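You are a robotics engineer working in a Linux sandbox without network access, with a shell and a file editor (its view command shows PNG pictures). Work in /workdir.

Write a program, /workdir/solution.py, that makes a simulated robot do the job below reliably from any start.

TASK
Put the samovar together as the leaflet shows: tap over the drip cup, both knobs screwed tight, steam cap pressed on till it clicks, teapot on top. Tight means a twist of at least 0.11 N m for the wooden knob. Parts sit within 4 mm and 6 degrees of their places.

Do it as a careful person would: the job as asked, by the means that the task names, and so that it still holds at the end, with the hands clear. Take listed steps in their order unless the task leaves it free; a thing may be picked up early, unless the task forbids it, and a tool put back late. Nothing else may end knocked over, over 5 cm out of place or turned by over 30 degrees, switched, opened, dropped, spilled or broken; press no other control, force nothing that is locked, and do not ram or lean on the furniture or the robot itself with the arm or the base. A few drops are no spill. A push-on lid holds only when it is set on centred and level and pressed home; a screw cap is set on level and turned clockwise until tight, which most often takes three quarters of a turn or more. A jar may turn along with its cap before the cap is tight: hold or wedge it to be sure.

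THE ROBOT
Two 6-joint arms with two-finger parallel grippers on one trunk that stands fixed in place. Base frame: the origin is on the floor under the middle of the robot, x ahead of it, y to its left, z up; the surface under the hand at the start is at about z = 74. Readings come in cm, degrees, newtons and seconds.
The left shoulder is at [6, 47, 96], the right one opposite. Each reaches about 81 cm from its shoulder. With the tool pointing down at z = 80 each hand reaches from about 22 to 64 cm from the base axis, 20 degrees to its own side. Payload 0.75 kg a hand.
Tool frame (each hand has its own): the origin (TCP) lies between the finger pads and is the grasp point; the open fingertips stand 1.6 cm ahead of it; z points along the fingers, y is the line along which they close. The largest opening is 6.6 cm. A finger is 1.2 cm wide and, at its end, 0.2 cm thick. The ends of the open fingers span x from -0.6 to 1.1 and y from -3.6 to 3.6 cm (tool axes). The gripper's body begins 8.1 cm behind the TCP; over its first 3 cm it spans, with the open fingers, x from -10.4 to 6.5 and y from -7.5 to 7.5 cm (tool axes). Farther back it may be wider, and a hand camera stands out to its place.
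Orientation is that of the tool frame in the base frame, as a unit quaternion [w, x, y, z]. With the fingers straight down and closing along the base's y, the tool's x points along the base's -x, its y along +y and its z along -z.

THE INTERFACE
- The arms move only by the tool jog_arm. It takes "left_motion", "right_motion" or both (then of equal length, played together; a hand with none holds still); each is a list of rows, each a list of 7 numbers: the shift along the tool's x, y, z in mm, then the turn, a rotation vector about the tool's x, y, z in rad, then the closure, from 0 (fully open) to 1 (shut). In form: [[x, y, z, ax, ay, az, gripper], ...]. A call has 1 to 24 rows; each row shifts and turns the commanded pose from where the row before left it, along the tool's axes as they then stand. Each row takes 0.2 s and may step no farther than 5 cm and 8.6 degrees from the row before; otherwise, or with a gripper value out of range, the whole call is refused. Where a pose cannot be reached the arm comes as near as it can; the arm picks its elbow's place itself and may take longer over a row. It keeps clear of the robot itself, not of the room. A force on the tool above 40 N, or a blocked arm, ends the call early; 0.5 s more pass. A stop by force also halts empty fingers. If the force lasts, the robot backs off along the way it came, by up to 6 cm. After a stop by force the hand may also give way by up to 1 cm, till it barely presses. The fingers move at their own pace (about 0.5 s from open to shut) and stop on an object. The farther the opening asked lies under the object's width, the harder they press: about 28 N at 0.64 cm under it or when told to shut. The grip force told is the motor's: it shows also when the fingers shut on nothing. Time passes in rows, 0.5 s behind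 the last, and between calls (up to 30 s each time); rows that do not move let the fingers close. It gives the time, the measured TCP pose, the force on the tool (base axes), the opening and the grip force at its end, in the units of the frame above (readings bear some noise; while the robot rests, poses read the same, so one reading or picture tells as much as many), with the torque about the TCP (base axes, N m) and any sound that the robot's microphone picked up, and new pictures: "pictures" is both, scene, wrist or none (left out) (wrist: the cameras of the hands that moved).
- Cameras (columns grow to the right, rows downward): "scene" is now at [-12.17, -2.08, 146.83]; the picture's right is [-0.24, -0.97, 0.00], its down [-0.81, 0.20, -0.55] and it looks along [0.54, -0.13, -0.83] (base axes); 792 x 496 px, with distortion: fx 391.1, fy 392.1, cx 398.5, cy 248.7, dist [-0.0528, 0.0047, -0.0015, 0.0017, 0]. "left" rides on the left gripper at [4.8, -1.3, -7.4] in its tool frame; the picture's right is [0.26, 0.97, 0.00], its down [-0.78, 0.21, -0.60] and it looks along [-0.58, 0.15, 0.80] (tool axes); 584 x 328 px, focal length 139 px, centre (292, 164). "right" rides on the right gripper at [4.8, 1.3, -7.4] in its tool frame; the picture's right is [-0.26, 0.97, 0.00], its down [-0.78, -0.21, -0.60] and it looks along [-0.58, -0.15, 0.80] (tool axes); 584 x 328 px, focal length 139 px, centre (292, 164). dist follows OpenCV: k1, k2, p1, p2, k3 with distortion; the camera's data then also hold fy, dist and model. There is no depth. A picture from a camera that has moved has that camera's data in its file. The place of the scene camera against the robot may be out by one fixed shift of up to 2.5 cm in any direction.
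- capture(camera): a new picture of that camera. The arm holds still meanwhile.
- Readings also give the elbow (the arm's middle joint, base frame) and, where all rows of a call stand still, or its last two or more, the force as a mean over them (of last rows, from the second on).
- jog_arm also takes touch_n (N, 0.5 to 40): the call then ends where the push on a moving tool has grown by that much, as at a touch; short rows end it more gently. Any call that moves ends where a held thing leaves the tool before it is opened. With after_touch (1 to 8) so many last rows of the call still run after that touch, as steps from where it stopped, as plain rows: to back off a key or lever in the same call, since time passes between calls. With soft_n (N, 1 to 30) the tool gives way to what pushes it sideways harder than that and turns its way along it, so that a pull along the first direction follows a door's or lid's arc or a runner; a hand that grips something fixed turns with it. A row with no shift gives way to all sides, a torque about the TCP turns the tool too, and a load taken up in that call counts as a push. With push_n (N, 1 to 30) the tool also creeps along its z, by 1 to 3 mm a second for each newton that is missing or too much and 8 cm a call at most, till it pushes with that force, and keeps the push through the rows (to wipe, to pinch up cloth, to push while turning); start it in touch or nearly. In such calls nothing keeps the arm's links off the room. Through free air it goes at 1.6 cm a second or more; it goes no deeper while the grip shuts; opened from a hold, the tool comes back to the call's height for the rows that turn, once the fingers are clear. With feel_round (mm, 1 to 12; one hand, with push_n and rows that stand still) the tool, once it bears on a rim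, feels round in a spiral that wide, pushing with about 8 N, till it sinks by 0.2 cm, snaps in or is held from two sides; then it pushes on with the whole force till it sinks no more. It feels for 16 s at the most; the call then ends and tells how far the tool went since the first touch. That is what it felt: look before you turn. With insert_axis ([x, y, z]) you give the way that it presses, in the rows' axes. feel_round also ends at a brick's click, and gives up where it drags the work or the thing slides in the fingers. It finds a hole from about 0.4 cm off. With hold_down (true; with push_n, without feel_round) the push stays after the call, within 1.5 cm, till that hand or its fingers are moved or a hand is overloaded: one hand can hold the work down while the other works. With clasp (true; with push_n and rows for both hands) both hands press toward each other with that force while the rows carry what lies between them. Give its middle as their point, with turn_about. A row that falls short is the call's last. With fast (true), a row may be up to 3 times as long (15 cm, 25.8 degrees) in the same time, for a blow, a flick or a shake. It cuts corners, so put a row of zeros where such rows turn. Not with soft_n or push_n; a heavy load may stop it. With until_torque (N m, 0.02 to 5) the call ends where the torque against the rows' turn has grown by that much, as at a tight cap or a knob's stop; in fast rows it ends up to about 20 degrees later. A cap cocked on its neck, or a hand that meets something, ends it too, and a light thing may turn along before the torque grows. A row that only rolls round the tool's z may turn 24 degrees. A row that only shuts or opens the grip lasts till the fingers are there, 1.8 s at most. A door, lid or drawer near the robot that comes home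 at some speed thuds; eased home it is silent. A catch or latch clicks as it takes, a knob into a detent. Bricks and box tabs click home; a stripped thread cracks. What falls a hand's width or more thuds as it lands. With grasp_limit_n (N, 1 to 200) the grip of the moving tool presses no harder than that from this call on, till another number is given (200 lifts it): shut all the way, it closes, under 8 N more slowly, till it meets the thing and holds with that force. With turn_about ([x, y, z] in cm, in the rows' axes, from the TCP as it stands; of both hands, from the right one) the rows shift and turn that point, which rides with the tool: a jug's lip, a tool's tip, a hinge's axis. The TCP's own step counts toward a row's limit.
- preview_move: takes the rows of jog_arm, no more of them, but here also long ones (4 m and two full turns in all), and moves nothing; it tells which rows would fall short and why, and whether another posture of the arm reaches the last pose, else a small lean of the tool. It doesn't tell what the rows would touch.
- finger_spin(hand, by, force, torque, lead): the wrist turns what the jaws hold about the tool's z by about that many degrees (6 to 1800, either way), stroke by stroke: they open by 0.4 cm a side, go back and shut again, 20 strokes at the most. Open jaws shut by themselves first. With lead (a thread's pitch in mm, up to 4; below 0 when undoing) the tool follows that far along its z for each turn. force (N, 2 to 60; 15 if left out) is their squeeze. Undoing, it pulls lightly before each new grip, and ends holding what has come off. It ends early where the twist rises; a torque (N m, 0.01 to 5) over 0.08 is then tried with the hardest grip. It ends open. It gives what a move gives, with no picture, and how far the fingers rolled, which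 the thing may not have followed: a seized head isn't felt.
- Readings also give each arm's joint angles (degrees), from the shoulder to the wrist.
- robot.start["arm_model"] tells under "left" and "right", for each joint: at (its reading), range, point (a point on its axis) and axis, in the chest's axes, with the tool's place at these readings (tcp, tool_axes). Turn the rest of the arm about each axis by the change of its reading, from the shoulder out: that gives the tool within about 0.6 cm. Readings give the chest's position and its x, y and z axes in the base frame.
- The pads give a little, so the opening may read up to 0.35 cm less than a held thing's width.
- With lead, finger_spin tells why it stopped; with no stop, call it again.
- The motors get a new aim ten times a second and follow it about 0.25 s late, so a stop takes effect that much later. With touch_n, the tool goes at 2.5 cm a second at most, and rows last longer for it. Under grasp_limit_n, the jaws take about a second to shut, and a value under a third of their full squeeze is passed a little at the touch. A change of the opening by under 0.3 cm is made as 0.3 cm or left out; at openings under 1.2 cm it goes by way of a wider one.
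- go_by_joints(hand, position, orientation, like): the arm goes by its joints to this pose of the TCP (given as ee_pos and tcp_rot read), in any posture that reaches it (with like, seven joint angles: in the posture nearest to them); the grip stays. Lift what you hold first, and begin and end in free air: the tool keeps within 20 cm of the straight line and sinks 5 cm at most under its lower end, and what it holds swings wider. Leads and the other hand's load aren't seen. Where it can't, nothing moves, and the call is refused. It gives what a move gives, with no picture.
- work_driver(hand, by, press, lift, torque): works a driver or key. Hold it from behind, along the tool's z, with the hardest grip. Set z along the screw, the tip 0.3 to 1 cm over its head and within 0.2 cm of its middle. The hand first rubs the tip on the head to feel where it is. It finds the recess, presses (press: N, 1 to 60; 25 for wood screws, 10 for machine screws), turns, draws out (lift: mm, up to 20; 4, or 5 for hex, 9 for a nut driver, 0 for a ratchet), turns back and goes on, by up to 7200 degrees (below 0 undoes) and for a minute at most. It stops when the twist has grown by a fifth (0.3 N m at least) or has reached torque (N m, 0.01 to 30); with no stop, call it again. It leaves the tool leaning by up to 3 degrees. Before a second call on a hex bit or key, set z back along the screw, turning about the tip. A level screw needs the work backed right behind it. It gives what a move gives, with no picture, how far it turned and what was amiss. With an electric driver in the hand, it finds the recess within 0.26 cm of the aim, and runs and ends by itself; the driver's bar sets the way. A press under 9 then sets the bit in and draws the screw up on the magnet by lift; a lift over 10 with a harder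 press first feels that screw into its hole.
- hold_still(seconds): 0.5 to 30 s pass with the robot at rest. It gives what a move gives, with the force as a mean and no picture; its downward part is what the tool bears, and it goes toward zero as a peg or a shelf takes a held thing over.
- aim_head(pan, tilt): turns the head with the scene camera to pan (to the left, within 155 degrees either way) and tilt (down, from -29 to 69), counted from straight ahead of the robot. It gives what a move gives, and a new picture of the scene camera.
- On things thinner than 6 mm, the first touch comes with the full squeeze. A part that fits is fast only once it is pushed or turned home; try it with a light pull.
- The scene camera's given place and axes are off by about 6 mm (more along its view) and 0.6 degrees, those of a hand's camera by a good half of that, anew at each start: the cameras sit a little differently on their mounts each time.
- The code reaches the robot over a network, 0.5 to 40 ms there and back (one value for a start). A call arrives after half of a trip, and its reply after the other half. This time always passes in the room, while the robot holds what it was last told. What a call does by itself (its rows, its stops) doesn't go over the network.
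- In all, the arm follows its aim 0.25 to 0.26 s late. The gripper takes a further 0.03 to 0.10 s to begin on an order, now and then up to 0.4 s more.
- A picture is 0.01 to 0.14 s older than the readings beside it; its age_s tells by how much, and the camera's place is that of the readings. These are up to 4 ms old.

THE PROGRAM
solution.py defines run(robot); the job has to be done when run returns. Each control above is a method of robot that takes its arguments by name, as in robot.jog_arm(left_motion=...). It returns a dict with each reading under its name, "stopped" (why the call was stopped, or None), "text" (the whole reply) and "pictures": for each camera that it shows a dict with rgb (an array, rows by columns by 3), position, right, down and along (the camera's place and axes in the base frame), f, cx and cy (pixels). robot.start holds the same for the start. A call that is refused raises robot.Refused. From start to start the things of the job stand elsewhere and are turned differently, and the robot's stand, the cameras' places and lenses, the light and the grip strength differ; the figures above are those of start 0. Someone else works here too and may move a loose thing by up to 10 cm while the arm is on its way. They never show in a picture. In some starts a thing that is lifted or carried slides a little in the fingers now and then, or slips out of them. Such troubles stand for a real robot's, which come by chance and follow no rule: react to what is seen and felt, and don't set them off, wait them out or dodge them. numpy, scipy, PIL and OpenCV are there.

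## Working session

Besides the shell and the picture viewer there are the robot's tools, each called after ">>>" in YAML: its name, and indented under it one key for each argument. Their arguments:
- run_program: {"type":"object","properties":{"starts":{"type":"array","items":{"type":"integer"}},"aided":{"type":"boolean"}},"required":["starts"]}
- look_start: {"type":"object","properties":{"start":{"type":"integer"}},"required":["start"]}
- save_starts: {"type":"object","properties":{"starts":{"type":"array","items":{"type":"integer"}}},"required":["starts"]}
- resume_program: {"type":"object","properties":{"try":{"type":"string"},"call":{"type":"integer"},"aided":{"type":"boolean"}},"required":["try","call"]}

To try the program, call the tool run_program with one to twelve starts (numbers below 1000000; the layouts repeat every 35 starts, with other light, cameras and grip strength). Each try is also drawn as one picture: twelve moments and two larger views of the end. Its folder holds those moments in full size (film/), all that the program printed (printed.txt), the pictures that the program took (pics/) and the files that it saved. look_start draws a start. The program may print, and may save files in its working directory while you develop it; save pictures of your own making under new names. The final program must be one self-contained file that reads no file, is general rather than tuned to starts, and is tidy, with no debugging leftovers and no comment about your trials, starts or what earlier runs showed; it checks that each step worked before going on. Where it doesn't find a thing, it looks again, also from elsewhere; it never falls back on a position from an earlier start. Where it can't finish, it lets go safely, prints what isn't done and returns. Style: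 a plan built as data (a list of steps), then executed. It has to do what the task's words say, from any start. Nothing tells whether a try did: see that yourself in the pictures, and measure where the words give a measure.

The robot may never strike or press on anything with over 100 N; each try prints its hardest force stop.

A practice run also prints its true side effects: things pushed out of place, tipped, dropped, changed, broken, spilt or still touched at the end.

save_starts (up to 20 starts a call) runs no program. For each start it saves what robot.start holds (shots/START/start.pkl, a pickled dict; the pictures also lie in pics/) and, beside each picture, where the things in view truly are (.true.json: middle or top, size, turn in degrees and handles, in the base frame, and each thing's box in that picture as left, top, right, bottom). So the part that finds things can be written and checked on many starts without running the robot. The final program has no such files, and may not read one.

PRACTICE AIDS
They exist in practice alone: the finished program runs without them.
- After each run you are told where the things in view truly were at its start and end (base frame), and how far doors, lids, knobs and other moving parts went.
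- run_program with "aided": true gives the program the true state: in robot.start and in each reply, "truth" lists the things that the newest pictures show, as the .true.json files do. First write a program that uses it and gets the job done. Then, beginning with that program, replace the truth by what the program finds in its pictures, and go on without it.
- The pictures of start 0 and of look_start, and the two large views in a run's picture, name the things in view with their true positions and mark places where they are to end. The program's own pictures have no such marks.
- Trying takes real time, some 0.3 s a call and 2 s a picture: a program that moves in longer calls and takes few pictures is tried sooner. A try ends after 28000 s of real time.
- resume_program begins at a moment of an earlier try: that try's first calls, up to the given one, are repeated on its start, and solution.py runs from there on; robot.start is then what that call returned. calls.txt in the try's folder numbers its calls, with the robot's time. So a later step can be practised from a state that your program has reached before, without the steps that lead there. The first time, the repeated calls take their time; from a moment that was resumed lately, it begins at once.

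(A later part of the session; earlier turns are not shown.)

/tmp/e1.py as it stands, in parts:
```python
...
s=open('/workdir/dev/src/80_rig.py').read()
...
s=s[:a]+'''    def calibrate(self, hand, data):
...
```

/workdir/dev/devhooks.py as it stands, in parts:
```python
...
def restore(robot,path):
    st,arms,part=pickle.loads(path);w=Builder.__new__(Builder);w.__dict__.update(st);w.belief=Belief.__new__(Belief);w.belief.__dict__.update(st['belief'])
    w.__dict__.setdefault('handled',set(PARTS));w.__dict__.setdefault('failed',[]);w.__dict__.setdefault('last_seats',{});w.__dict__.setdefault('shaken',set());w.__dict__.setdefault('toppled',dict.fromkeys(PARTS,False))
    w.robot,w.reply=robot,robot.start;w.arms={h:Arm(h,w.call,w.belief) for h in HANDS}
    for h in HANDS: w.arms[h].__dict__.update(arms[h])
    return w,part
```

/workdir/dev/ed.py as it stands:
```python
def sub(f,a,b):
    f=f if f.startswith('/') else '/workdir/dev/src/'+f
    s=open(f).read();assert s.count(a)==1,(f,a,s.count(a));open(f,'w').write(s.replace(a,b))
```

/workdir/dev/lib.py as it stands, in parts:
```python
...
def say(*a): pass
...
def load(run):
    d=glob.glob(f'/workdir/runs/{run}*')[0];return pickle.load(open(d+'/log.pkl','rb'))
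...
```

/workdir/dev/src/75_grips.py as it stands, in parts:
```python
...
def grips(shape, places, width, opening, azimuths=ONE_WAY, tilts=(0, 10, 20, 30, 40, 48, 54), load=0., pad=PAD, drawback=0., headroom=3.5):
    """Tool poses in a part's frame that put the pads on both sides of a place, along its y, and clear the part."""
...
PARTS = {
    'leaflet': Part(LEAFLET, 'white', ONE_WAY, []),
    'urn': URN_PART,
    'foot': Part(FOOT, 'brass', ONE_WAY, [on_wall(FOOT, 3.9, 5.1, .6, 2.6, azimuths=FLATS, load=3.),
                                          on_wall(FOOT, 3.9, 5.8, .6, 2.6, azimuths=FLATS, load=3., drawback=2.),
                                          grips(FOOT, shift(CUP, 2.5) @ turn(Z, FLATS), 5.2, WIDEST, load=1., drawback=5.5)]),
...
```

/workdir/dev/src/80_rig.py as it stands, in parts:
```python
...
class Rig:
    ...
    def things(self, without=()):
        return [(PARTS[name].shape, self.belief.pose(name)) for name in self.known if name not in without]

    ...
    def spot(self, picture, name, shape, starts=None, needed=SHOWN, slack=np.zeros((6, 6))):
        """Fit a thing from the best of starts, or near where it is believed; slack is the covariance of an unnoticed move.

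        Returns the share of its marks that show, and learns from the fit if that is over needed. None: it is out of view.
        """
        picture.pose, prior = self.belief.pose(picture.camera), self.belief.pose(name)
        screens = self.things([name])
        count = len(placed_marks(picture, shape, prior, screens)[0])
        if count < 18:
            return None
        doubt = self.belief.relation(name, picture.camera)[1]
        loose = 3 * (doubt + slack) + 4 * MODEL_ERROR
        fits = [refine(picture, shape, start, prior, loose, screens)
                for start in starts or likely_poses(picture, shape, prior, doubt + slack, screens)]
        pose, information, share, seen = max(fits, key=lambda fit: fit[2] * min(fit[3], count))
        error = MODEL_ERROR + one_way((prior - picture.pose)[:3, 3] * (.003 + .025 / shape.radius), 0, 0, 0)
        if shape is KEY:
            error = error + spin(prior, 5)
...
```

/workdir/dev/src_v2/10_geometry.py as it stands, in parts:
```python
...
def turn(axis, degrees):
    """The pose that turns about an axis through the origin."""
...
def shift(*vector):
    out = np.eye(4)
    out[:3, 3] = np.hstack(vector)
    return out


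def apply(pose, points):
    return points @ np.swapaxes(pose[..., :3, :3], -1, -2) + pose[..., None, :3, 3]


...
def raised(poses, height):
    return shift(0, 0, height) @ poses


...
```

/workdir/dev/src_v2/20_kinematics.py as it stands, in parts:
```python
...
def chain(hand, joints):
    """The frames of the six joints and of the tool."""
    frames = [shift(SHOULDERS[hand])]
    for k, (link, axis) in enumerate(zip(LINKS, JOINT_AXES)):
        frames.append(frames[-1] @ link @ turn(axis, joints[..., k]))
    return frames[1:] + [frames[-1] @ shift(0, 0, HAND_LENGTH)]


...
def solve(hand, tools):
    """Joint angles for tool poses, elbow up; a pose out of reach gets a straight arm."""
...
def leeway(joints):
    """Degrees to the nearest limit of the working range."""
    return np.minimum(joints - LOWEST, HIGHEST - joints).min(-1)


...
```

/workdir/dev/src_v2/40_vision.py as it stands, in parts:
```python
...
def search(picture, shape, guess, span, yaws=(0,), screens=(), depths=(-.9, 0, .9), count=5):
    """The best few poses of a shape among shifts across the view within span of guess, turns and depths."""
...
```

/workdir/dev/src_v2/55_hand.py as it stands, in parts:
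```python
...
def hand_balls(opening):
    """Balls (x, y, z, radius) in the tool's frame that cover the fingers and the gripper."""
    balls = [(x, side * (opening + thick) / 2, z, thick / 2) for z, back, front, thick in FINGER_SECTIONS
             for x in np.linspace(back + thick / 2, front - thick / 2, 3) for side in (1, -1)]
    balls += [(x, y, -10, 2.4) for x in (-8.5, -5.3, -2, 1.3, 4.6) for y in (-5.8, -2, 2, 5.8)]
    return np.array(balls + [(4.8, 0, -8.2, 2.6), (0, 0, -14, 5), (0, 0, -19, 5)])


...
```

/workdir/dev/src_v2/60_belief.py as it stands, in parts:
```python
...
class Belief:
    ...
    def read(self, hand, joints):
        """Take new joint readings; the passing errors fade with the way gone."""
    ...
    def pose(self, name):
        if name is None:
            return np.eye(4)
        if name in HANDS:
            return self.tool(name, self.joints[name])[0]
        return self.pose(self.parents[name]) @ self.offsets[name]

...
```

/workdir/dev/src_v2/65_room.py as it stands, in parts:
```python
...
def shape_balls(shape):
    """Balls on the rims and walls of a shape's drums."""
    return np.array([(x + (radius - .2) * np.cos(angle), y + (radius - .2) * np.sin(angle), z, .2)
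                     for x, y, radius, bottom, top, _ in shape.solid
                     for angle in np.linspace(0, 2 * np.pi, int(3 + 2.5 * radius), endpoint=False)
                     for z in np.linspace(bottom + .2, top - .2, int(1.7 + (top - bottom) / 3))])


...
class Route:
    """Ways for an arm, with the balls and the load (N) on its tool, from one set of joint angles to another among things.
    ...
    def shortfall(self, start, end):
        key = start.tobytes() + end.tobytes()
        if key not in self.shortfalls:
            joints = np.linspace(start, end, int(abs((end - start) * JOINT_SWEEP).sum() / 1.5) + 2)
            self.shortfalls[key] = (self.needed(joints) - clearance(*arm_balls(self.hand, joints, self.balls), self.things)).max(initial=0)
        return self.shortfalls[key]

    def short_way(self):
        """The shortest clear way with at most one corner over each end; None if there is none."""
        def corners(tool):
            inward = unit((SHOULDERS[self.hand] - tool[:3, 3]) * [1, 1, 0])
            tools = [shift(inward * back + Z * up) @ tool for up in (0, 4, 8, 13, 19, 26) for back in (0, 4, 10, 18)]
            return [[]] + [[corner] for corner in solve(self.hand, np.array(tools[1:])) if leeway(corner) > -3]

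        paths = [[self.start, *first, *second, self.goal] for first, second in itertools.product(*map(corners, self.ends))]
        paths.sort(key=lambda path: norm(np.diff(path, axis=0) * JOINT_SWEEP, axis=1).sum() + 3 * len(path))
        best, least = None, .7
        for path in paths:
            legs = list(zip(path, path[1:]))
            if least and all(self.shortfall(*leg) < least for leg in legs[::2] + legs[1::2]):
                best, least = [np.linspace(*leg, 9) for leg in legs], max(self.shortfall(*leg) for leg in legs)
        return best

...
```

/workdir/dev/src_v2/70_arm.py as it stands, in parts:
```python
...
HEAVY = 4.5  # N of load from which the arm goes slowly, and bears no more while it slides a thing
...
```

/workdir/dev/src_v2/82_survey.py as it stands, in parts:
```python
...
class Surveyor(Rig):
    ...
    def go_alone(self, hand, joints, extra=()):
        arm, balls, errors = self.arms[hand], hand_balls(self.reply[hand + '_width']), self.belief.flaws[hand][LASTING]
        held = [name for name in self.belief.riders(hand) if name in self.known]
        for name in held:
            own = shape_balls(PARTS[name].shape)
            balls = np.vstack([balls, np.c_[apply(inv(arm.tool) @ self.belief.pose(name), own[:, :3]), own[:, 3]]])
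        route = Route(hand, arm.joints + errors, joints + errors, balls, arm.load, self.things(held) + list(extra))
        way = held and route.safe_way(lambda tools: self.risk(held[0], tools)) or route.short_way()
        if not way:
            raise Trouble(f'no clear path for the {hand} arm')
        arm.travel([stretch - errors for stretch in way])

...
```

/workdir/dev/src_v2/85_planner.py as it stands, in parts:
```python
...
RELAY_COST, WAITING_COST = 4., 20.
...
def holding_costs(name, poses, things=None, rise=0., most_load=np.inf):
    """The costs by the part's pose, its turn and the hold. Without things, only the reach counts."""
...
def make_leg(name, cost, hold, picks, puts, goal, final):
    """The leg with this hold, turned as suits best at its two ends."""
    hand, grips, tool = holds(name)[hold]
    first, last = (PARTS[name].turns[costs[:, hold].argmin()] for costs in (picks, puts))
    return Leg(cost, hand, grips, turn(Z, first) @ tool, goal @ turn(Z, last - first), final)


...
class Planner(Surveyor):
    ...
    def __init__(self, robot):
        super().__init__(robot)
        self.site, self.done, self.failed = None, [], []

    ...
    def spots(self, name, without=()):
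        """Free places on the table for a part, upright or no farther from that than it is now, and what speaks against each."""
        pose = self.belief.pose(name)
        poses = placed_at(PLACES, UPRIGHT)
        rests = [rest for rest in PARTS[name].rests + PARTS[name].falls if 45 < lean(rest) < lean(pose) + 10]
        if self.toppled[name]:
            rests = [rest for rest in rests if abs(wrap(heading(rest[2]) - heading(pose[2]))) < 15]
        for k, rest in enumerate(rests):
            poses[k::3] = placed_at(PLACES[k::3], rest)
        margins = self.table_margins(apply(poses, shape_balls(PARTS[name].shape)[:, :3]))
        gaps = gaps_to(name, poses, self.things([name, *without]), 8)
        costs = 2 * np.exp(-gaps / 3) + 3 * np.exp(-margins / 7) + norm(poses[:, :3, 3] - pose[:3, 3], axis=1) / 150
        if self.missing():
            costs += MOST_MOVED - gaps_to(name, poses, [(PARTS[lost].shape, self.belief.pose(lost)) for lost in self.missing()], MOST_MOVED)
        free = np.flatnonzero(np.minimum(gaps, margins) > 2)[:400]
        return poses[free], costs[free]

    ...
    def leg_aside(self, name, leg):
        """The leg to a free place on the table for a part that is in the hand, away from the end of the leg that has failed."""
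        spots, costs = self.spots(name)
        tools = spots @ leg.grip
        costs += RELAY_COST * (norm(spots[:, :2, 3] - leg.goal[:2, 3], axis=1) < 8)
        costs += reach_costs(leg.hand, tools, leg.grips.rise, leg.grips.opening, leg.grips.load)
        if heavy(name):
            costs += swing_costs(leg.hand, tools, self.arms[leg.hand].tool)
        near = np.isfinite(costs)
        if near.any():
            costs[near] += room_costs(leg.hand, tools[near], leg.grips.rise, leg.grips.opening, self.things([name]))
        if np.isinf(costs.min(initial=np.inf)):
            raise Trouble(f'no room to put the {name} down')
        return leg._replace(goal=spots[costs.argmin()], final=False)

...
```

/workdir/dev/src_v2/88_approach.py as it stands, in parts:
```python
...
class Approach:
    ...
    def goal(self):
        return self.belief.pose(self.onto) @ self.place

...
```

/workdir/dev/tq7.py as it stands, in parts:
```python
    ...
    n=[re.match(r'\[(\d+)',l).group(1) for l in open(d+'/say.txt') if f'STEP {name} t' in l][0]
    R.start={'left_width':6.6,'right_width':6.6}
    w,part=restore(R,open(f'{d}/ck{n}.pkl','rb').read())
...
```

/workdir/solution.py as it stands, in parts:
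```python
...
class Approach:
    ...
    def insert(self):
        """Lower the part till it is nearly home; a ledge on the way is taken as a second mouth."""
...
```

```bash
cd /workdir/dev && cat > t_.py <<'E'
import re,os,glob,numpy as np
R=[];S=[]
for d in sorted(glob.glob('/workdir/runs/0[67]*')):
    if not os.path.exists(d+'/say.txt') or '422' in d: continue
    held=None
    for l in open(d+'/say.txt'):
        m=re.match(r'\[(\d+)\]\s+pick (.+?) (left|right)',l)
        if m: held=m[2];seen=[]
        if 'opened' in l or 'TROUBLE' in l: held=None
        m=re.match(r'\[(\d+)\]\s+spot (.{11,}?) +(ok) +d(\d+) sh([\d.]+) n(\d+).*sur[\d.]+ \[(.*?)\].*true-fit \[(.*?)\]',l)
        if m and held=='urn' and m[2].strip()!='urn': R.append((int(m[4]),int(m[6]),np.linalg.norm(np.array(m[7].split(),float))));seen.append(int(m[4]))
        m=re.search(r'settled.*belief-err \[(.*?)\]',l)
        if m and held=='urn': S.append((min(seen,default=99),max(seen,default=0),abs(float(m[1].split()[2]))));held=None
R=np.array(R);S=np.array(S)
for a,b in ((0,30),(30,40),(40,50),(50,70)):
    k=(R[:,0]>=a)&(R[:,0]<b);print(a,b,k.sum(),np.percentile(R[k,1],[10,50]),np.percentile(R[k,2],[50,90,99,100]).round(2))
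for nm,k in (('near seen',S[:,0]<45),('only far',(S[:,0]>=45)&(S[:,0]<99)),('none',S[:,0]==99)):
    print(nm,k.sum(),np.percentile(S[k,2],[50,90,100]).round(2) if k.any() else '')
E
python3 t_.py; cat > t2_.py <<'E'
from lib import *
LOG=load('076_start428')[0]
class R: start=LOG[574][-1] if 'left_width' in LOG[574][-1] else LOG[573][-1]
w,part=restore(R,open('/workdir/runs/076_start428/ck607.pkl','rb').read());n='crown'
import inspect,time
P=w.belief.pose(n);th=w.things([n]);G=shift(47,36,74)@turn(Z,-83)
a,b=holding_costs(n,P[None],th)[0],holding_costs(n,G[None],th)[0]
leg=make_leg(n,0,(a.min(0)+b.min(0)).argmin(),a,b,G,False)
own=shape_balls(PARTS[n].shape);balls=np.vstack([hand_balls(leg.grips.width),np.c_[apply(inv(leg.grip),own[:,:3]),own[:,3]]])
src=open('src/65_room.py').read()
for new in ("for up in (0, 4, 8, 13, 19, 26) for back in (0, 4, 10, 18)","for up in (0, 4, 8, 13, 19, 26, 32) for back in (0, 4, 10, 18)","for up in (0, 4, 8, 13, 19, 26, 32) for back in (0, 4, 10, 18, 25)"):
    exec(src.replace("for up in (0, 4, 8, 13, 19, 26) for back in (0, 4, 10, 18)",new));t=time.time()
    r=Route(leg.hand,solve(leg.hand,raised(P@leg.grip,3)),solve(leg.hand,raised(leg.goal@leg.grip,2.5)),balls,0,th);way=r.short_way()
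    print(leg.hand,way and [chain(leg.hand,s[-1])[-1][:3,3].round() for s in way],round(time.time()-t,1))
E
python3 t2_.py
```

```text
0 30 11 [32. 99.] [0.11 0.3  0.42 0.43]
30 40 49 [25.8 48. ] [0.08 0.16 0.21 0.24]
40 50 109 [27. 90.] [0.08 0.22 0.37 0.43]
50 70 170 [ 48. 143.] [0.11 0.23 0.49 0.73]
near seen 63 [0.07 0.17 0.25]
only far 58 [0.06 0.17 0.34]
none 30 [0.07 0.15 0.21]
left None 0.5
left None 0.6
left None 0.8
```

```bash
cd /workdir/dev && cat > e_.py <<'E'
from ed import sub
sub('65_room.py','''    def short_way(self):
        """The shortest clear way with at most one corner over each end; None if there is none."""
        def corners(tool):
''','''    def short_way(self, heaves=()):
        """The shortest clear way with at most one corner over each end; None if there is none.

        A stretched arm gets higher only if the tool may tip: heaves are the degrees by which the shoulder may swing it up.
        """
        def corners(tool, joints):
''')
sub('65_room.py','''            return [[]] + [[corner] for corner in solve(self.hand, np.array(tools[1:])) if leeway(corner) > -3]

        paths = [[self.start, *first, *second, self.goal] for first, second in itertools.product(*map(corners, self.ends))]
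''','''            heaved = [joints - [0, heave, 0, 0, 0, 0] for heave in heaves]
            return [[]] + [[corner] for corner in [*solve(self.hand, np.array(tools[1:])), *heaved] if leeway(corner) > -3]

        pairs = itertools.product(*map(corners, self.ends, (self.start, self.goal)))
        paths = [[self.start, *first, *second, self.goal] for first, second in pairs]
''')
sub('80_rig.py',"or route.short_way()\n","or route.short_way() or route.short_way((10, 18, 26))\n")
sub('80_rig.py',"        if count < 18:\n","        if count < (40 if max(self.belief.loads.values()) > HEAVY else 18):\n")
sub('85_planner.py',"self.site, self.done, self.failed = None, [], []","self.site, self.done, self.failed, self.shunned = None, [], [], []")
sub('85_planner.py','''        spots, costs = self.spots(name)
        tools = spots @ leg.grip
        costs += RELAY_COST * (norm(spots[:, :2, 3] - leg.goal[:2, 3], axis=1) < 8)
''','''        self.shunned.append((name, leg.goal[:2, 3]))
        spots, costs = self.spots(name)
        tools = spots @ leg.grip
''')
sub('85_planner.py','''axis=1) / 150
''','''axis=1) / 150
        costs += RELAY_COST * sum(norm(poses[:, :2, 3] - place, axis=1) < 8 for part, place in self.shunned if part == name)
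''')
E
python3 e_.py; grep -n "loads" src/60_belief.py | head -3; sed -i "s/w.__dict__.setdefault('failed',\[\]);/&w.__dict__.setdefault('shunned',[]);/" devhooks.py; sed -i '/^src=open/,$d' t2_.py; cat >> t2_.py <<'E'
r=Route(leg.hand,solve(leg.hand,raised(P@leg.grip,3)),solve(leg.hand,raised(leg.goal@leg.grip,2.5)),balls,0,th);way=r.short_way((10,18,26))
print(leg.hand,r.start.round(),way and [(chain(leg.hand,s[-1])[-1][:3,3].round(),s[-1].round()) for s in way])
E
python3 t2_.py; grep -n "short_way" src/*.py | cut -c1-190
```

```text
16:        self.loads = dict.fromkeys(HANDS, 0.)
62:        give = np.hstack([give, give * self.loads[hand]])
left [-52.  55.  49.  15.  61. 133.] None
src/65_room.py:65:    def short_way(self, heaves=()):
src/82_survey.py:47:        way = held and route.safe_way(lambda tools: self.risk(held[0], tools)) or route.short_way()Traceback (most recent call last):
  File "/workdir/dev/e_.py", line 21, in <module>
    sub('80_rig.py',"or route.short_way()\n","or route.short_way() or route.short_way((10, 18, 26))\n")
    ~~~^^^^^^^^^^^^^^^^^^^^^^^^^^^^^^^^^^^^^^^^^^^^^^^^^^^^^^^^^^^^^^^^^^^^^^^^^^^^^^^^^^^^^^^^^^^^^^^^
  File "/workdir/dev/ed.py", line 3, in sub
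    s=open(f).read();assert s.count(a)==1,(f,a,s.count(a));open(f,'w').write(s.replace(a,b))
                            ^^^^^^^^^^^^^
AssertionError: ('/workdir/dev/src/80_rig.py', 'or route.short_way()\n', 0)
```

```bash
cd /workdir/dev && python3 - <<'E'
s=open('e_.py').read()
s="from ed import sub\n"+s[s.index("sub('80_rig.py',\"or route"):].replace("sub('80_rig.py',\"or route","sub('82_survey.py',\"or route")
exec(s)
E
cat >> t2_.py <<'E'
print(r.goal.round(),r.end_gaps.round(1))
for j in (1,2):
  for h in (-26,-18,-10,10):
    q=r.start+np.eye(6)[j]*h;print(j,h,chain('left',q)[-1][:3,3].round(),round(r.shortfall(r.start,q),1),round(leeway(q)))
for up in (13,19,26):
    q=solve('left',raised(r.ends[1],up));print(up,round(leeway(q)),round(r.shortfall(q,r.goal),1))
for h in (10,18,26,34):
    q=r.goal-np.eye(6)[1]*h;print('goal',h,chain('left',q)[-1][:3,3].round(),round(r.shortfall(r.goal,q),1),round(leeway(q)))
E
python3 t2_.py
```

```text
left [-52.  55.  49.  15.  61. 133.] None
[ -7.  37.  86.  -5.  77. -12.] [2.  1.5]
1 -26 [ 48.   1. 111.] 0.0 27
1 -18 [ 48.  -1. 102.] 0.0 27
1 -10 [49. -1. 93.] 0.0 26
1 10 [46.  3. 71.] 10.1 6
2 -26 [ 53.  -6. 100.] 0.0 1
2 -18 [52. -5. 94.] 0.0 9
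2 -10 [50. -3. 88.] 0.0 16
2 10 [45.  5. 76.] 5.0 16
13 26 0.8
19 15 0.8
26 1 0.8
goal 10 [49. 40. 89.] 0.7 45
goal 18 [49. 40. 95.] 0.9 45
goal 26 [ 49.  40. 101.] 0.9 45
goal 34 [ 48.  40. 107.] 0.9 45
```

```bash
cd /workdir/dev && cp src_v2/65_room.py src/65_room.py && cat > e_.py <<'E'
from ed import sub
sub('65_room.py','''    def short_way(self):
        """The shortest clear way with at most one corner over each end; None if there is none."""
''','''    def short_way(self, tolerance):
        """The shortest way with at most one corner over each end that keeps its gaps to within a tolerance; None if there is none."""
''')
sub('65_room.py',"best, least = None, .7","best, least = None, tolerance")
sub('82_survey.py',"or route.short_way() or route.short_way((10, 18, 26))","or route.short_way(.7) or route.short_way(1.3)")
E
python3 e_.py; sed -i '/^print(r.goal.round/,$d; s/short_way((10,18,26))/short_way(1.3)/' t2_.py; python3 t2_.py; diff -r src_v2 src | grep '^[<>]' | cut -c1-175; ./ck.sh 076_start428 540 'ring lid' && ./build.sh main.py last.py && echo ok
```

```text
left [-52.  55.  49.  15.  61. 133.] None
<     def short_way(self):
<         """The shortest clear way with at most one corner over each end; None if there is none."""
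>     def short_way(self, tolerance):
>         """The shortest way with at most one corner over each end that keeps its gaps to within a tolerance; None if there is none."""
<         best, least = None, .7
>         best, least = None, tolerance
> BY_TIPS = dict(azimuths=(90,), pad=np.array([.3, 0, 1.25]))
> def by_slanted_edges(slant, drawback):
>     """Grips on the bow of a lying key, so many degrees off square."""
>     places = [shift(0, 0, 4.7) @ turn(Y, sag) @ turn(X, angle) for sag in either_way(9.5) for angle in either_way(slant)]
>     return grips(KEY, places, 3.3, 5., tilts=(38, 50, 62, 75, 90, 105, 118, 130, 142), drawback=drawback, **BY_TIPS)
> 
> 
< BY_TIPS = dict(azimuths=(90,), pad=np.array([.3, 0, 1.25]))
< SLANTED_EDGES = [shift(0, 0, 4.7) @ turn(Y, sag) @ turn(X, slant) for sag in either_way(9.5) for slant in either_way(32)]
<     grips(KEY, SLANTED_EDGES, 3.3, 5., tilts=(38, 55, 72, 90, 110, 132), drawback=5.5, **BY_TIPS),
>     by_slanted_edges(32, 5.5), by_slanted_edges(50, 8.),
<         if count < 18:
>         if count < (40 if max(self.belief.loads.values()) > HEAVY else 18):
<         guesses, needed = [(shape, slides, .4, 2)], .58
>         guesses = [(shape, slides, .4, 2, .58)]
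<             guesses += [(CAP_BEFORE_BRASS, slides[[4]], .1, 1), (CAP_BEFORE_BRASS, slides, .4, 2)]
>             guesses += [(CAP_BEFORE_BRASS, slides[[4]], .1, 1, .58), (CAP_BEFORE_BRASS, slides, .4, 2, .58)]
>         if shape is KEY:
>             sunk = np.vstack([inv(pads) @ raised(pads, -depth) @ slides[1::3] for depth in (1.2, 1.6, 2, 2.4)])
>             guesses += [(KEY, sunk, 1, 6, max(share + .26, .5))]
<             guesses, needed = [(shape, np.vstack([slides, turn(Y, range(-44, 45, 4))]), .4, 16)], max(share + .08, .4)
>             guesses = [(shape, np.vstack([slides, turn(Y, range(-44, 45, 4))]), .4, 16, max(share + .08, .4))]
<                    for looks, slips, slide, swing in guesses)
>                    for looks, slips, slide, swing, needed in guesses)
<         way = held and route.safe_way(lambda tools: self.risk(held[0], tools)) or route.short_way()
>         way = held and route.safe_way(lambda tools: self.risk(held[0], tools)) or route.short_way(.7) or route.short_way(1.3)
<         self.site, self.done, self.failed = None, [], []
>         self.site, self.done, self.failed, self.shunned = None, [], [], []
>         costs += RELAY_COST * sum(norm(poses[:, :2, 3] - place, axis=1) < 8 for part, place in self.shunned if part == name)
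>         self.shunned.append((name, leg.goal[:2, 3]))
<         costs += RELAY_COST * (norm(spots[:, :2, 3] - leg.goal[:2, 3], axis=1) < 8)
ok
```

>>> resume_program:
  try: "076_start428"
  call: 540
  aided: true

```text
start 428: the program ran to its end; ended at 1141 s after 173 calls; force stops 0; side effects: none; picture: runs/077_start428/film.png
truly, at the start (base frame, cm): samovar foot middle [64.0, 14.4, 77.1], turned 123.0 degrees; ash pan middle [38.7, -34.0, 75.0], turned 58.0 degrees; iron grate middle [43.0, 3.8, 75.4], turned 151.0 degrees; samovar urn middle [69.0, 45.3, 82.9], turned -163.0 degrees; ring lid middle [67.5, -12.2, 75.7], turned 94.0 degrees; samovar crown middle [61.7, -38.5, 76.2], turned 4.0 degrees; small teapot middle [48.7, -38.9, 77.9], turned -90.0 degrees; small teapot lid middle [43.9, -11.9, 75.6], turned 16.0 degrees; tap key middle [49.6, 50.0, 77.1], turned -4.0 degrees; wooden knob middle [32.9, -12.7, 75.2], turned -60.0 degrees; wooden knob middle [42.4, 28.3, 75.2], turned 92.0 degrees; steam cap middle [40.2, -4.5, 75.0], turned 54.0 degrees; key block middle [40.0, 41.0, 75.1], turned -90.0 degrees
truly, at the end (base frame, cm): samovar foot middle [49.5, 24.7, 77.1], turned 122.0 degrees; samovar urn middle [47.5, 23.7, 88.3], turned 125.0 degrees; ring lid middle [44.5, 21.5, 93.5], turned 121.0 degrees; samovar crown middle [58.9, 53.7, 76.2], turned 42.0 degrees; small teapot middle [57.9, 39.8, 77.9], turned -41.0 degrees; small teapot lid middle [43.9, -11.9, 75.6], turned 16.0 degrees; tap key middle [54.5, 28.6, 86.7], turned -54.0 degrees; wooden knob middle [35.7, 7.7, 75.8], turned -139.0 degrees; wooden knob middle [41.2, 53.0, 75.8], turned 81.0 degrees; steam cap middle [40.2, -4.5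, 75.0], turned 54.0 degrees; key block middle [40.0, 41.0, 75.1], turned -90.0 degrees
ring lid: no clear path for the left arm
ring lid: the right arm was stopped: stopped in row 8 (right hand): the held thing left the tool; the commanded pose is now the measured one
```

```bash
cd /workdir/dev && cp final_v2.py ../solution.py; grep -E "LEG|way|TROUBLE|placed" ../runs/077_start428/say.txt | sed 's/  */ /g; s/TRUE z \[[^]]*\]//' | cut -c1-130 | head -24
```

```text
[540] LEG teapot left cost 7.3 False [48. 8. 74.] -> [52. 47. 74.] yaw -84 lean 0 tilt 40
[562] NO safe way
[562] TROUBLE no clear path for the left arm
[563] NO safe way
[580] placed teapot [-0.13 -0.1 0. 0.02 -0.01 0.07]  c [57.9, 39.8, 77.9] tilt 0 yaw -41.0 belief-err [-0.52 0.43 0.05]
[580] LEG crown left cost 6.8 False [50. -3. 74.] -> [58. 54. 74.] yaw 37 lean 0 tilt 20
[598] safe way True
[614] placed crown [ 0.01 0.04 -0. -0. -0.01 -0.14]  c [58.9, 53.7, 76.2] tilt 0 yaw 42.0 belief-err [-0.71 0.62 0.05]
[614] LEG ring lid right cost 12.0 False [ 67. -12. 74.] -> [54. -1. 74.] yaw 121 lean 0 tilt 40
[631] safe way True
[632] TROUBLE the right arm was stopped: stopped in row 8 (right hand): the held thing left the tool; the commanded pose is now th
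[641] LEG ring lid right cost 10.4 False [61. -7. 74.] -> [54. -1. 74.] yaw 121 lean 0 tilt 30
[656] safe way True
[670] placed ring lid [ 0.18 -0.03 -0. 0.01 -0.06 0.2 ]  c [54.4, -2.1, 75.7] tilt 0 yaw 120.0 belief-err [-0.29 0.62 -0. ]
[670] LEG ring lid left cost 3.6 True [54. -1. 74.] -> [44. 22. 92.] yaw 122 lean 0 tilt 40
[688] safe way True
[712] placed ring lid [ 0.07 -0.17 0.05 -0.03 -0.21 -0.76]  c [44.5, 21.5, 93.5] tilt 0 yaw 121.0 belief-err [-0.39 0.4 0.06]
```

```bash
cd /workdir/dev; diff -ru src_v2 src | head -300; cmp final_v2.py ../solution.py && echo same; nproc
```

```text
diff -ru src_v2/65_room.py src/65_room.py
--- src_v2/65_room.py	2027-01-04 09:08:59.454495488 +0000
+++ src/65_room.py	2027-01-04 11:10:56.115436428 +0000
@@ -62,8 +62,8 @@
             self.shortfalls[key] = (self.needed(joints) - clearance(*arm_balls(self.hand, joints, self.balls), self.things)).max(initial=0)
         return self.shortfalls[key]
 
-    def short_way(self):
-        """The shortest clear way with at most one corner over each end; None if there is none."""
+    def short_way(self, tolerance):
+        """The shortest way with at most one corner over each end that keeps its gaps to within a tolerance; None if there is none."""
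         def corners(tool):
             inward = unit((SHOULDERS[self.hand] - tool[:3, 3]) * [1, 1, 0])
             tools = [shift(inward * back + Z * up) @ tool for up in (0, 4, 8, 13, 19, 26) for back in (0, 4, 10, 18)]
@@ -71,7 +71,7 @@
 
         paths = [[self.start, *first, *second, self.goal] for first, second in itertools.product(*map(corners, self.ends))]
         paths.sort(key=lambda path: norm(np.diff(path, axis=0) * JOINT_SWEEP, axis=1).sum() + 3 * len(path))
-        best, least = None, .7
+        best, least = None, tolerance
         for path in paths:
             legs = list(zip(path, path[1:]))
             if least and all(self.shortfall(*leg) < least for leg in legs[::2] + legs[1::2]):
diff -ru src_v2/75_grips.py src/75_grips.py
--- src_v2/75_grips.py	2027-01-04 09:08:59.454406068 +0000
+++ src/75_grips.py	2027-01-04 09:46:57.026348183 +0000
@@ -4,6 +4,7 @@
 ANY_TURN, ONE_WAY, UPRIGHT = tuple(range(0, 360, 15)), (0,), shift(0, 0, TABLE)
 FLATS = ANY_TURN[1::2]  # the round parts have twelve sides, and keep their turn only in a grip on two of these
 NO_LIFTING = 99.  # the load of a grip that serves only to slide or turn a part
+BY_TIPS = dict(azimuths=(90,), pad=np.array([.3, 0, 1.25]))
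 # turns: those that leave the part as it was; rests: the ways in which it may be laid out; falls: those in which it may land
 Part = namedtuple('Part', 'shape tone turns grips rests falls', defaults=[[UPRIGHT], []])
 
@@ -33,6 +34,12 @@
     return grips(shape, shift(0, 0, length / 2) @ turn(X, (90, -90)), length, opening, tilts=(0,), **options)
 
 
+def by_slanted_edges(slant, drawback):
+    """Grips on the bow of a lying key, so many degrees off square."""
+    places = [shift(0, 0, 4.7) @ turn(Y, sag) @ turn(X, angle) for sag in either_way(9.5) for angle in either_way(slant)]
+    return grips(KEY, places, 3.3, 5., tilts=(38, 50, 62, 75, 90, 105, 118, 130, 142), drawback=drawback, **BY_TIPS)
+
+
 def lying(height, axis, tilt):
     return shift(0, 0, TABLE + height) @ turn(axis, tilt)
 
@@ -46,11 +53,9 @@
     across(KNOB, 2.3, 2.5, 4.4, tilts=ALL_ROUND, pad=PAD * Z), by_ends(KNOB, 3.6, 5.4, pad=.9 * Z)],
     rests=[UPRIGHT, lying(1.26, Y, 92)])
 KEY_BY_FACES = across(KEY, 4.6, .54, 3., tilts=(0, 10, 20, 30, 40, 48, 54, 75))
-BY_TIPS = dict(azimuths=(90,), pad=np.array([.3, 0, 1.25]))
-SLANTED_EDGES = [shift(0, 0, 4.7) @ turn(Y, sag) @ turn(X, slant) for sag in either_way(9.5) for slant in either_way(32)]
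 KEY_PART = Part(KEY, 'brass', (0, 180), [
     KEY_BY_FACES, across(KEY, 4.5, 3.2, 5., tilts=(48, 54, 70, 85, 100, 120), drawback=4., **BY_TIPS),
-    grips(KEY, SLANTED_EDGES, 3.3, 5., tilts=(38, 55, 72, 90, 110, 132), drawback=5.5, **BY_TIPS),
+    by_slanted_edges(32, 5.5), by_slanted_edges(50, 8.),
     across(KEY, 1.4, 1.1, 3., azimuths=(90,), tilts=(100, 120, 140, 152), pad=np.array([.3, 0, 1.]), drawback=5.5, headroom=.5)],
     falls=[lying(1.35, X, 99.5), lying(.44, Y, 75)])
 CAP_PART = Part(CAP, 'brass', ANY_TURN, [
diff -ru src_v2/80_rig.py src/80_rig.py
--- src_v2/80_rig.py	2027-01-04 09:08:59.454536758 +0000
+++ src/80_rig.py	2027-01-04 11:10:46.644919414 +0000
@@ -75,7 +75,7 @@
         picture.pose, prior = self.belief.pose(picture.camera), self.belief.pose(name)
         screens = self.things([name])
         count = len(placed_marks(picture, shape, prior, screens)[0])
-        if count < 18:
+        if count < (40 if max(self.belief.loads.values()) > HEAVY else 18):
             return None
         doubt = self.belief.relation(name, picture.camera)[1]
         loose = 3 * (doubt + slack) + 4 * MODEL_ERROR
@@ -208,13 +208,16 @@
         """Whether a held part shows better than by this share once it is taken to have slid or swung between the pads."""
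         shape, pose, pads = PARTS[name].shape, self.belief.pose(name), self.belief.pose(self.belief.parents[name]) @ shift(PAD)
         slides = np.array([shift(x, 0, z) for x, z in itertools.product((-.5, 0, .5), repeat=2)])
-        guesses, needed = [(shape, slides, .4, 2)], .58
+        guesses = [(shape, slides, .4, 2, .58)]
         if shape is CAP:
-            guesses += [(CAP_BEFORE_BRASS, slides[[4]], .1, 1), (CAP_BEFORE_BRASS, slides, .4, 2)]
+            guesses += [(CAP_BEFORE_BRASS, slides[[4]], .1, 1, .58), (CAP_BEFORE_BRASS, slides, .4, 2, .58)]
+        if shape is KEY:
+            sunk = np.vstack([inv(pads) @ raised(pads, -depth) @ slides[1::3] for depth in (1.2, 1.6, 2, 2.4)])
+            guesses += [(KEY, sunk, 1, 6, max(share + .26, .5))]
         if shape.radius > SMALL:
-            guesses, needed = [(shape, np.vstack([slides, turn(Y, range(-44, 45, 4))]), .4, 16)], max(share + .08, .4)
+            guesses = [(shape, np.vstack([slides, turn(Y, range(-44, 45, 4))]), .4, 16, max(share + .08, .4))]
         return any((self.spot(picture, name, looks, list(pads @ slips @ inv(pads) @ pose), needed, self.play(name, slide, swing)) or 0) > needed
-                   for looks, slips, slide, swing in guesses)
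+                   for looks, slips, slide, swing, needed in guesses)
 
     def watch(self, hand, name, creep):
         """Look at a held part, which may have crept by about so much in the fingers. False: a big one does not show."""
diff -ru src_v2/82_survey.py src/82_survey.py
--- src_v2/82_survey.py	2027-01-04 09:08:59.455408958 +0000
+++ src/82_survey.py	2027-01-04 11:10:56.115505808 +0000
@@ -44,7 +44,7 @@
             own = shape_balls(PARTS[name].shape)
             balls = np.vstack([balls, np.c_[apply(inv(arm.tool) @ self.belief.pose(name), own[:, :3]), own[:, 3]]])
         route = Route(hand, arm.joints + errors, joints + errors, balls, arm.load, self.things(held) + list(extra))
-        way = held and route.safe_way(lambda tools: self.risk(held[0], tools)) or route.short_way()
+        way = held and route.safe_way(lambda tools: self.risk(held[0], tools)) or route.short_way(.7) or route.short_way(1.3)
         if not way:
             raise Trouble(f'no clear path for the {hand} arm')
         arm.travel([stretch - errors for stretch in way])
diff -ru src_v2/85_planner.py src/85_planner.py
--- src_v2/85_planner.py	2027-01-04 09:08:59.454477688 +0000
+++ src/85_planner.py	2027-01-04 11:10:46.645268994 +0000
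@@ -123,7 +123,7 @@
 
     def __init__(self, robot):
         super().__init__(robot)
-        self.site, self.done, self.failed = None, [], []
+        self.site, self.done, self.failed, self.shunned = None, [], [], []
 
     def loose(self):
         return [name for name in STEPS if name not in self.done]
@@ -243,6 +243,7 @@
         margins = self.table_margins(apply(poses, shape_balls(PARTS[name].shape)[:, :3]))
         gaps = gaps_to(name, poses, self.things([name, *without]), 8)
         costs = 2 * np.exp(-gaps / 3) + 3 * np.exp(-margins / 7) + norm(poses[:, :3, 3] - pose[:3, 3], axis=1) / 150
+        costs += RELAY_COST * sum(norm(poses[:, :2, 3] - place, axis=1) < 8 for part, place in self.shunned if part == name)
         if self.missing():
             costs += MOST_MOVED - gaps_to(name, poses, [(PARTS[lost].shape, self.belief.pose(lost)) for lost in self.missing()], MOST_MOVED)
         free = np.flatnonzero(np.minimum(gaps, margins) > 2)[:400]
@@ -305,9 +306,9 @@
 
     def leg_aside(self, name, leg):
         """The leg to a free place on the table for a part that is in the hand, away from the end of the leg that has failed."""
+        self.shunned.append((name, leg.goal[:2, 3]))
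         spots, costs = self.spots(name)
         tools = spots @ leg.grip
-        costs += RELAY_COST * (norm(spots[:, :2, 3] - leg.goal[:2, 3], axis=1) < 8)
         costs += reach_costs(leg.hand, tools, leg.grips.rise, leg.grips.opening, leg.grips.load)
         if heavy(name):
             costs += swing_costs(leg.hand, tools, self.arms[leg.hand].tool)
same
2
```

```bash
cd /workdir/dev; echo > last.py; python3 final.py; cp ../solution.py final_v3.py; cp -r src src_v3; wc ../solution.py; python3 -c "
import ast,sys
ast.parse(open('/workdir/solution.py').read())
sys.path.insert(0,'/workdir')
import time;t=time.time()
import solution
print('import ok',time.time()-t)"; grep -n "truth\|pickle\|imwrite\|\.save(" ../solution.py | head; python3 -m pyflakes ../solution.py 2>&1 | head; diff final_v2.py final_v3.py | wc -l
```

```text
2683 lines; longest 144
unused globals set()
unread attrs set()
leftovers ['open(', 'open(', 'open(', 'open(']
  2683  17511 142124 ../solution.py
import ok 0.37125110626220703
python3.13: No module named pyflakes
63
```

>>> run_program:
  starts: [441,442,443,444,445]

```text
start 441: the program ran to its end; ended at 1284 s after 820 calls; force stops 0; side effects: none; picture: runs/078_start441/film.png
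truly, at the start (base frame, cm): samovar foot middle [43.0, 12.7, 77.1], turned -98.0 degrees; ash pan middle [63.5, 15.7, 75.0], turned 35.0 degrees; iron grate middle [34.5, -8.6, 75.4], turned 110.0 degrees; samovar urn middle [54.1, 38.2, 82.9], turned 3.0 degrees; ring lid middle [51.6, -7.1, 75.7], turned -95.0 degrees; samovar crown middle [57.4, -33.1, 76.2], turned -118.0 degrees; small teapot middle [38.2, -33.0, 77.9], turned -172.0 degrees; small teapot lid middle [34.5, -22.1, 75.6], turned -91.0 degrees; tap key middle [30.4, 36.4, 77.1], turned 35.0 degrees; wooden knob middle [36.3, 29.6, 75.2], turned -80.0 degrees; wooden knob middle [25.1, 11.3, 75.2], turned -34.0 degrees; steam cap middle [24.6, -12.3, 75.0], turned -161.0 degrees; key block middle [30.0, 46.0, 75.1], turned -90.0 degrees
truly, at the end (base frame, cm): samovar foot middle [29.0, 9.5, 77.1], turned -145.0 degrees; samovar urn middle [30.4, 7.8, 88.3], turned -146.0 degrees; ring lid middle [32.4, 4.8, 93.5], turned -145.0 degrees; samovar crown middle [32.5, 4.7, 97.4], turned -7.0 degrees; small teapot middle [32.5, 4.7, 102.3], turned -146.0 degrees; small teapot lid middle [32.6, 4.8, 107.2], turned 34.0 degrees; tap key middle [25.6, 14.8, 86.7], turned 35.0 degrees; wooden knob middle [27.3, 1.3, 94.6], turned 32.0 degrees; wooden knob middle [37.5, 8.3, 94.6], turned 40.0 degrees; steam cap middle [29.1, 9.5, 93.9], turned 70.0 degrees; key block middle [30.0, 46.0, 75.1], turned -90.0 degrees
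The samovar is put together.

start 442: the program ran to its end; ended at 1265 s after 844 calls; force stops 0; side effects: none; picture: runs/078_start442/film.png
truly, at the start (base frame, cm): samovar foot middle [46.4, 0.0, 77.1], turned -76.0 degrees; ash pan middle [27.7, -7.2, 75.0], turned 31.0 degrees; iron grate middle [24.7, -21.7, 75.4], turned -60.0 degrees; samovar urn middle [59.9, 23.8, 82.9], turned 3.0 degrees; ring lid middle [53.1, -23.0, 75.7], turned -122.0 degrees; samovar crown middle [57.2, -45.4, 76.2], turned -150.0 degrees; small teapot middle [40.6, -44.6, 77.9], turned 78.0 degrees; small teapot lid middle [27.3, -33.1, 75.6], turned -16.0 degrees; tap key middle [31.8, 23.7, 77.1], turned -5.0 degrees; wooden knob middle [36.2, 16.2, 75.2], turned -140.0 degrees; wooden knob middle [29.7, 8.4, 75.2], turned -115.0 degrees; steam cap middle [38.7, -15.3, 75.0], turned 42.0 degrees; key block middle [30.0, 36.0, 75.1], turned -90.0 degrees
truly, at the end (base frame, cm): samovar foot middle [31.1, 1.6, 77.1], turned -91.0 degrees; samovar urn middle [33.2, 1.6, 88.3], turned -91.0 degrees; ring lid middle [37.0, 1.7, 93.5], turned -90.0 degrees; samovar crown middle [37.0, 1.5, 97.4], turned -51.0 degrees; small teapot middle [37.1, 1.7, 102.3], turned -91.0 degrees; small teapot lid middle [37.1, 1.7, 107.2], turned -136.0 degrees; tap key middle [24.7, 1.7, 86.7], turned 89.0 degrees; wooden knob middle [37.0, 7.9, 94.6], turned -113.0 degrees; wooden knob middle [36.9, -4.5, 94.6], turned 89.0 degrees; steam cap middle [31.2, 1.7, 93.9], turned -45.0 degrees; key block middle [30.0, 36.0, 75.1], turned -90.0 degrees
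teapot: the right arm was stopped: stopped in row 5 (right hand): the held thing left the tool; the commanded pose is now the measured one
The samovar is put together.

start 443: the program ran to its end; ended at 1472 s after 979 calls; force stops 0; side effects: none; picture: runs/078_start443/film.png
truly, at the start (base frame, cm): samovar foot middle [48.8, -9.8, 77.1], turned -91.0 degrees; ash pan middle [29.9, -33.5, 75.0], turned -94.0 degrees; iron grate middle [39.0, -25.9, 75.4], turned 151.0 degrees; samovar urn middle [58.8, 21.0, 82.9], turned 110.0 degrees; ring lid middle [56.3, -33.7, 75.7], turned -95.0 degrees; samovar crown middle [62.3, -50.7, 76.2], turned -50.0 degrees; small teapot middle [37.0, -49.5, 77.9], turned -179.0 degrees; small teapot lid middle [39.7, -36.0, 75.6], turned -12.0 degrees; tap key middle [37.4, 38.6, 77.1], turned 146.0 degrees; wooden knob middle [33.7, 18.4, 75.2], turned 160.0 degrees; wooden knob middle [39.3, 11.0, 75.2], turned 5.0 degrees; steam cap middle [34.5, 3.7, 75.0], turned -47.0 degrees; key block middle [35.0, 26.0, 75.1], turned -90.0 degrees
truly, at the end (base frame, cm): samovar foot middle [31.3, 0.6, 77.1], turned -91.0 degrees; samovar urn middle [33.4, 0.4, 88.3], turned -91.0 degrees; ring lid middle [37.1, 0.5, 93.5], turned -91.0 degrees; samovar crown middle [37.0, 0.3, 97.4], turned 10.0 degrees; small teapot middle [37.2, 0.2, 102.3], turned -92.0 degrees; small teapot lid middle [37.2, 0.3, 107.2], turned -75.0 degrees; tap key middle [24.9, 0.6, 86.7], turned 89.0 degrees; wooden knob middle [37.2, 6.7, 94.6], turned 33.0 degrees; wooden knob middle [37.0, -5.7, 94.6], turned 42.0 degrees; steam cap middle [31.3, 0.6, 93.9], turned -93.0 degrees; key block middle [35.0, 26.0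, 75.1], turned -90.0 degrees
urn: the urn has moved
The samovar is put together.

start 444: the program ran to its end; ended at 1358 s after 882 calls; force stops 0; side effects: none; picture: runs/078_start444/film.png
truly, at the start (base frame, cm): samovar foot middle [60.3, 19.0, 77.1], turned 63.0 degrees; ash pan middle [30.5, 26.0, 75.0], turned -165.0 degrees; iron grate middle [22.5, -11.5, 75.4], turned -88.0 degrees; samovar urn middle [56.7, 46.4, 82.9], turned 168.0 degrees; ring lid middle [47.1, -14.2, 75.7], turned 178.0 degrees; samovar crown middle [50.4, -35.6, 76.2], turned -145.0 degrees; small teapot middle [34.4, -36.2, 77.9], turned -70.0 degrees; small teapot lid middle [30.7, -12.3, 75.6], turned -8.0 degrees; tap key middle [27.0, 35.0, 77.1], turned 16.0 degrees; wooden knob middle [37.5, 15.2, 75.2], turned 84.0 degrees; wooden knob middle [21.7, 53.8, 75.2], turned 175.0 degrees; steam cap middle [33.2, 3.1, 75.0], turned -158.0 degrees; key block middle [25.0, 46.0, 75.1], turned -90.0 degrees; leaflet middle [73.1, -17.6, 87.3], turned -96.0 degrees
truly, at the end (base frame, cm): samovar foot middle [33.6, 1.9, 77.1], turned 64.0 degrees; samovar urn middle [31.7, 2.8, 88.3], turned 63.0 degrees; ring lid middle [28.4, 4.3, 93.5], turned 65.0 degrees; samovar crown middle [28.4, 4.4, 97.4], turned -6.0 degrees; small teapot middle [28.4, 4.3, 102.3], turned 64.0 degrees; small teapot lid middle [28.5, 4.3, 107.2], turned -126.0 degrees; tap key middle [39.3, -1.0, 86.7], turned 63.0 degrees; wooden knob middle [25.7, -1.3, 94.6], turned 41.0 degrees; wooden knob middle [31.0, 9.9, 94.6], turned 53.0 degrees; steam cap middle [33.6, 1.8, 93.9], turned -154.0 degrees; key block middle [25.0, 46.0, 75.1], turned -90.0 degrees
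first knob: the first knob does not show where it was
The samovar is put together.

start 445: the program ran to its end; ended at 1748 s after 1154 calls; force stops 0; side effects: none; picture: runs/078_start445/film.png
truly, at the start (base frame, cm): samovar foot middle [43.1, 6.0, 77.1], turned -90.0 degrees; ash pan middle [30.4, 19.9, 75.0], turned -15.0 degrees; iron grate middle [35.4, -11.8, 75.4], turned 104.0 degrees; samovar urn middle [61.3, 29.4, 82.9], turned -74.0 degrees; ring lid middle [51.9, -14.0, 75.7], turned -92.0 degrees; samovar crown middle [55.1, -31.1, 76.2], turned -119.0 degrees; small teapot middle [38.4, -33.9, 77.9], turned 112.0 degrees; small teapot lid middle [25.5, -28.0, 75.6], turned 117.0 degrees; tap key middle [25.5, 29.9, 77.1], turned -127.0 degrees; wooden knob middle [27.6, -5.9, 75.2], turned 109.0 degrees; wooden knob middle [39.1, 35.2, 75.2], turned 57.0 degrees; steam cap middle [56.0, -2.9, 75.0], turned 19.0 degrees; key block middle [30.0, 41.0, 75.1], turned -90.0 degrees
truly, at the end (base frame, cm): samovar foot middle [31.1, 1.7, 77.1], turned -90.0 degrees; samovar urn middle [33.3, 1.8, 88.3], turned -90.0 degrees; ring lid middle [37.0, 1.9, 93.5], turned -90.0 degrees; samovar crown middle [37.1, 1.9, 97.4], turned -30.0 degrees; small teapot middle [37.2, 1.7, 102.3], turned -91.0 degrees; small teapot lid middle [37.3, 1.7, 107.2], turned -14.0 degrees; tap key middle [24.9, 1.8, 86.7], turned -90.0 degrees; wooden knob middle [37.0, -4.3, 94.6], turned 140.0 degrees; wooden knob middle [37.0, 8.1, 94.6], turned -113.0 degrees; steam cap middle [31.2, 1.9, 93.9], turned -10.0 degrees; key block middle [30.0, 41.0, 75.1], turned -90.0 degrees
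foot: the first knob has moved
ring lid: the right arm was stopped: stopped in row 5 (right hand): the held thing left the tool; the commanded pose is now the measured one
The samovar is put together.
```

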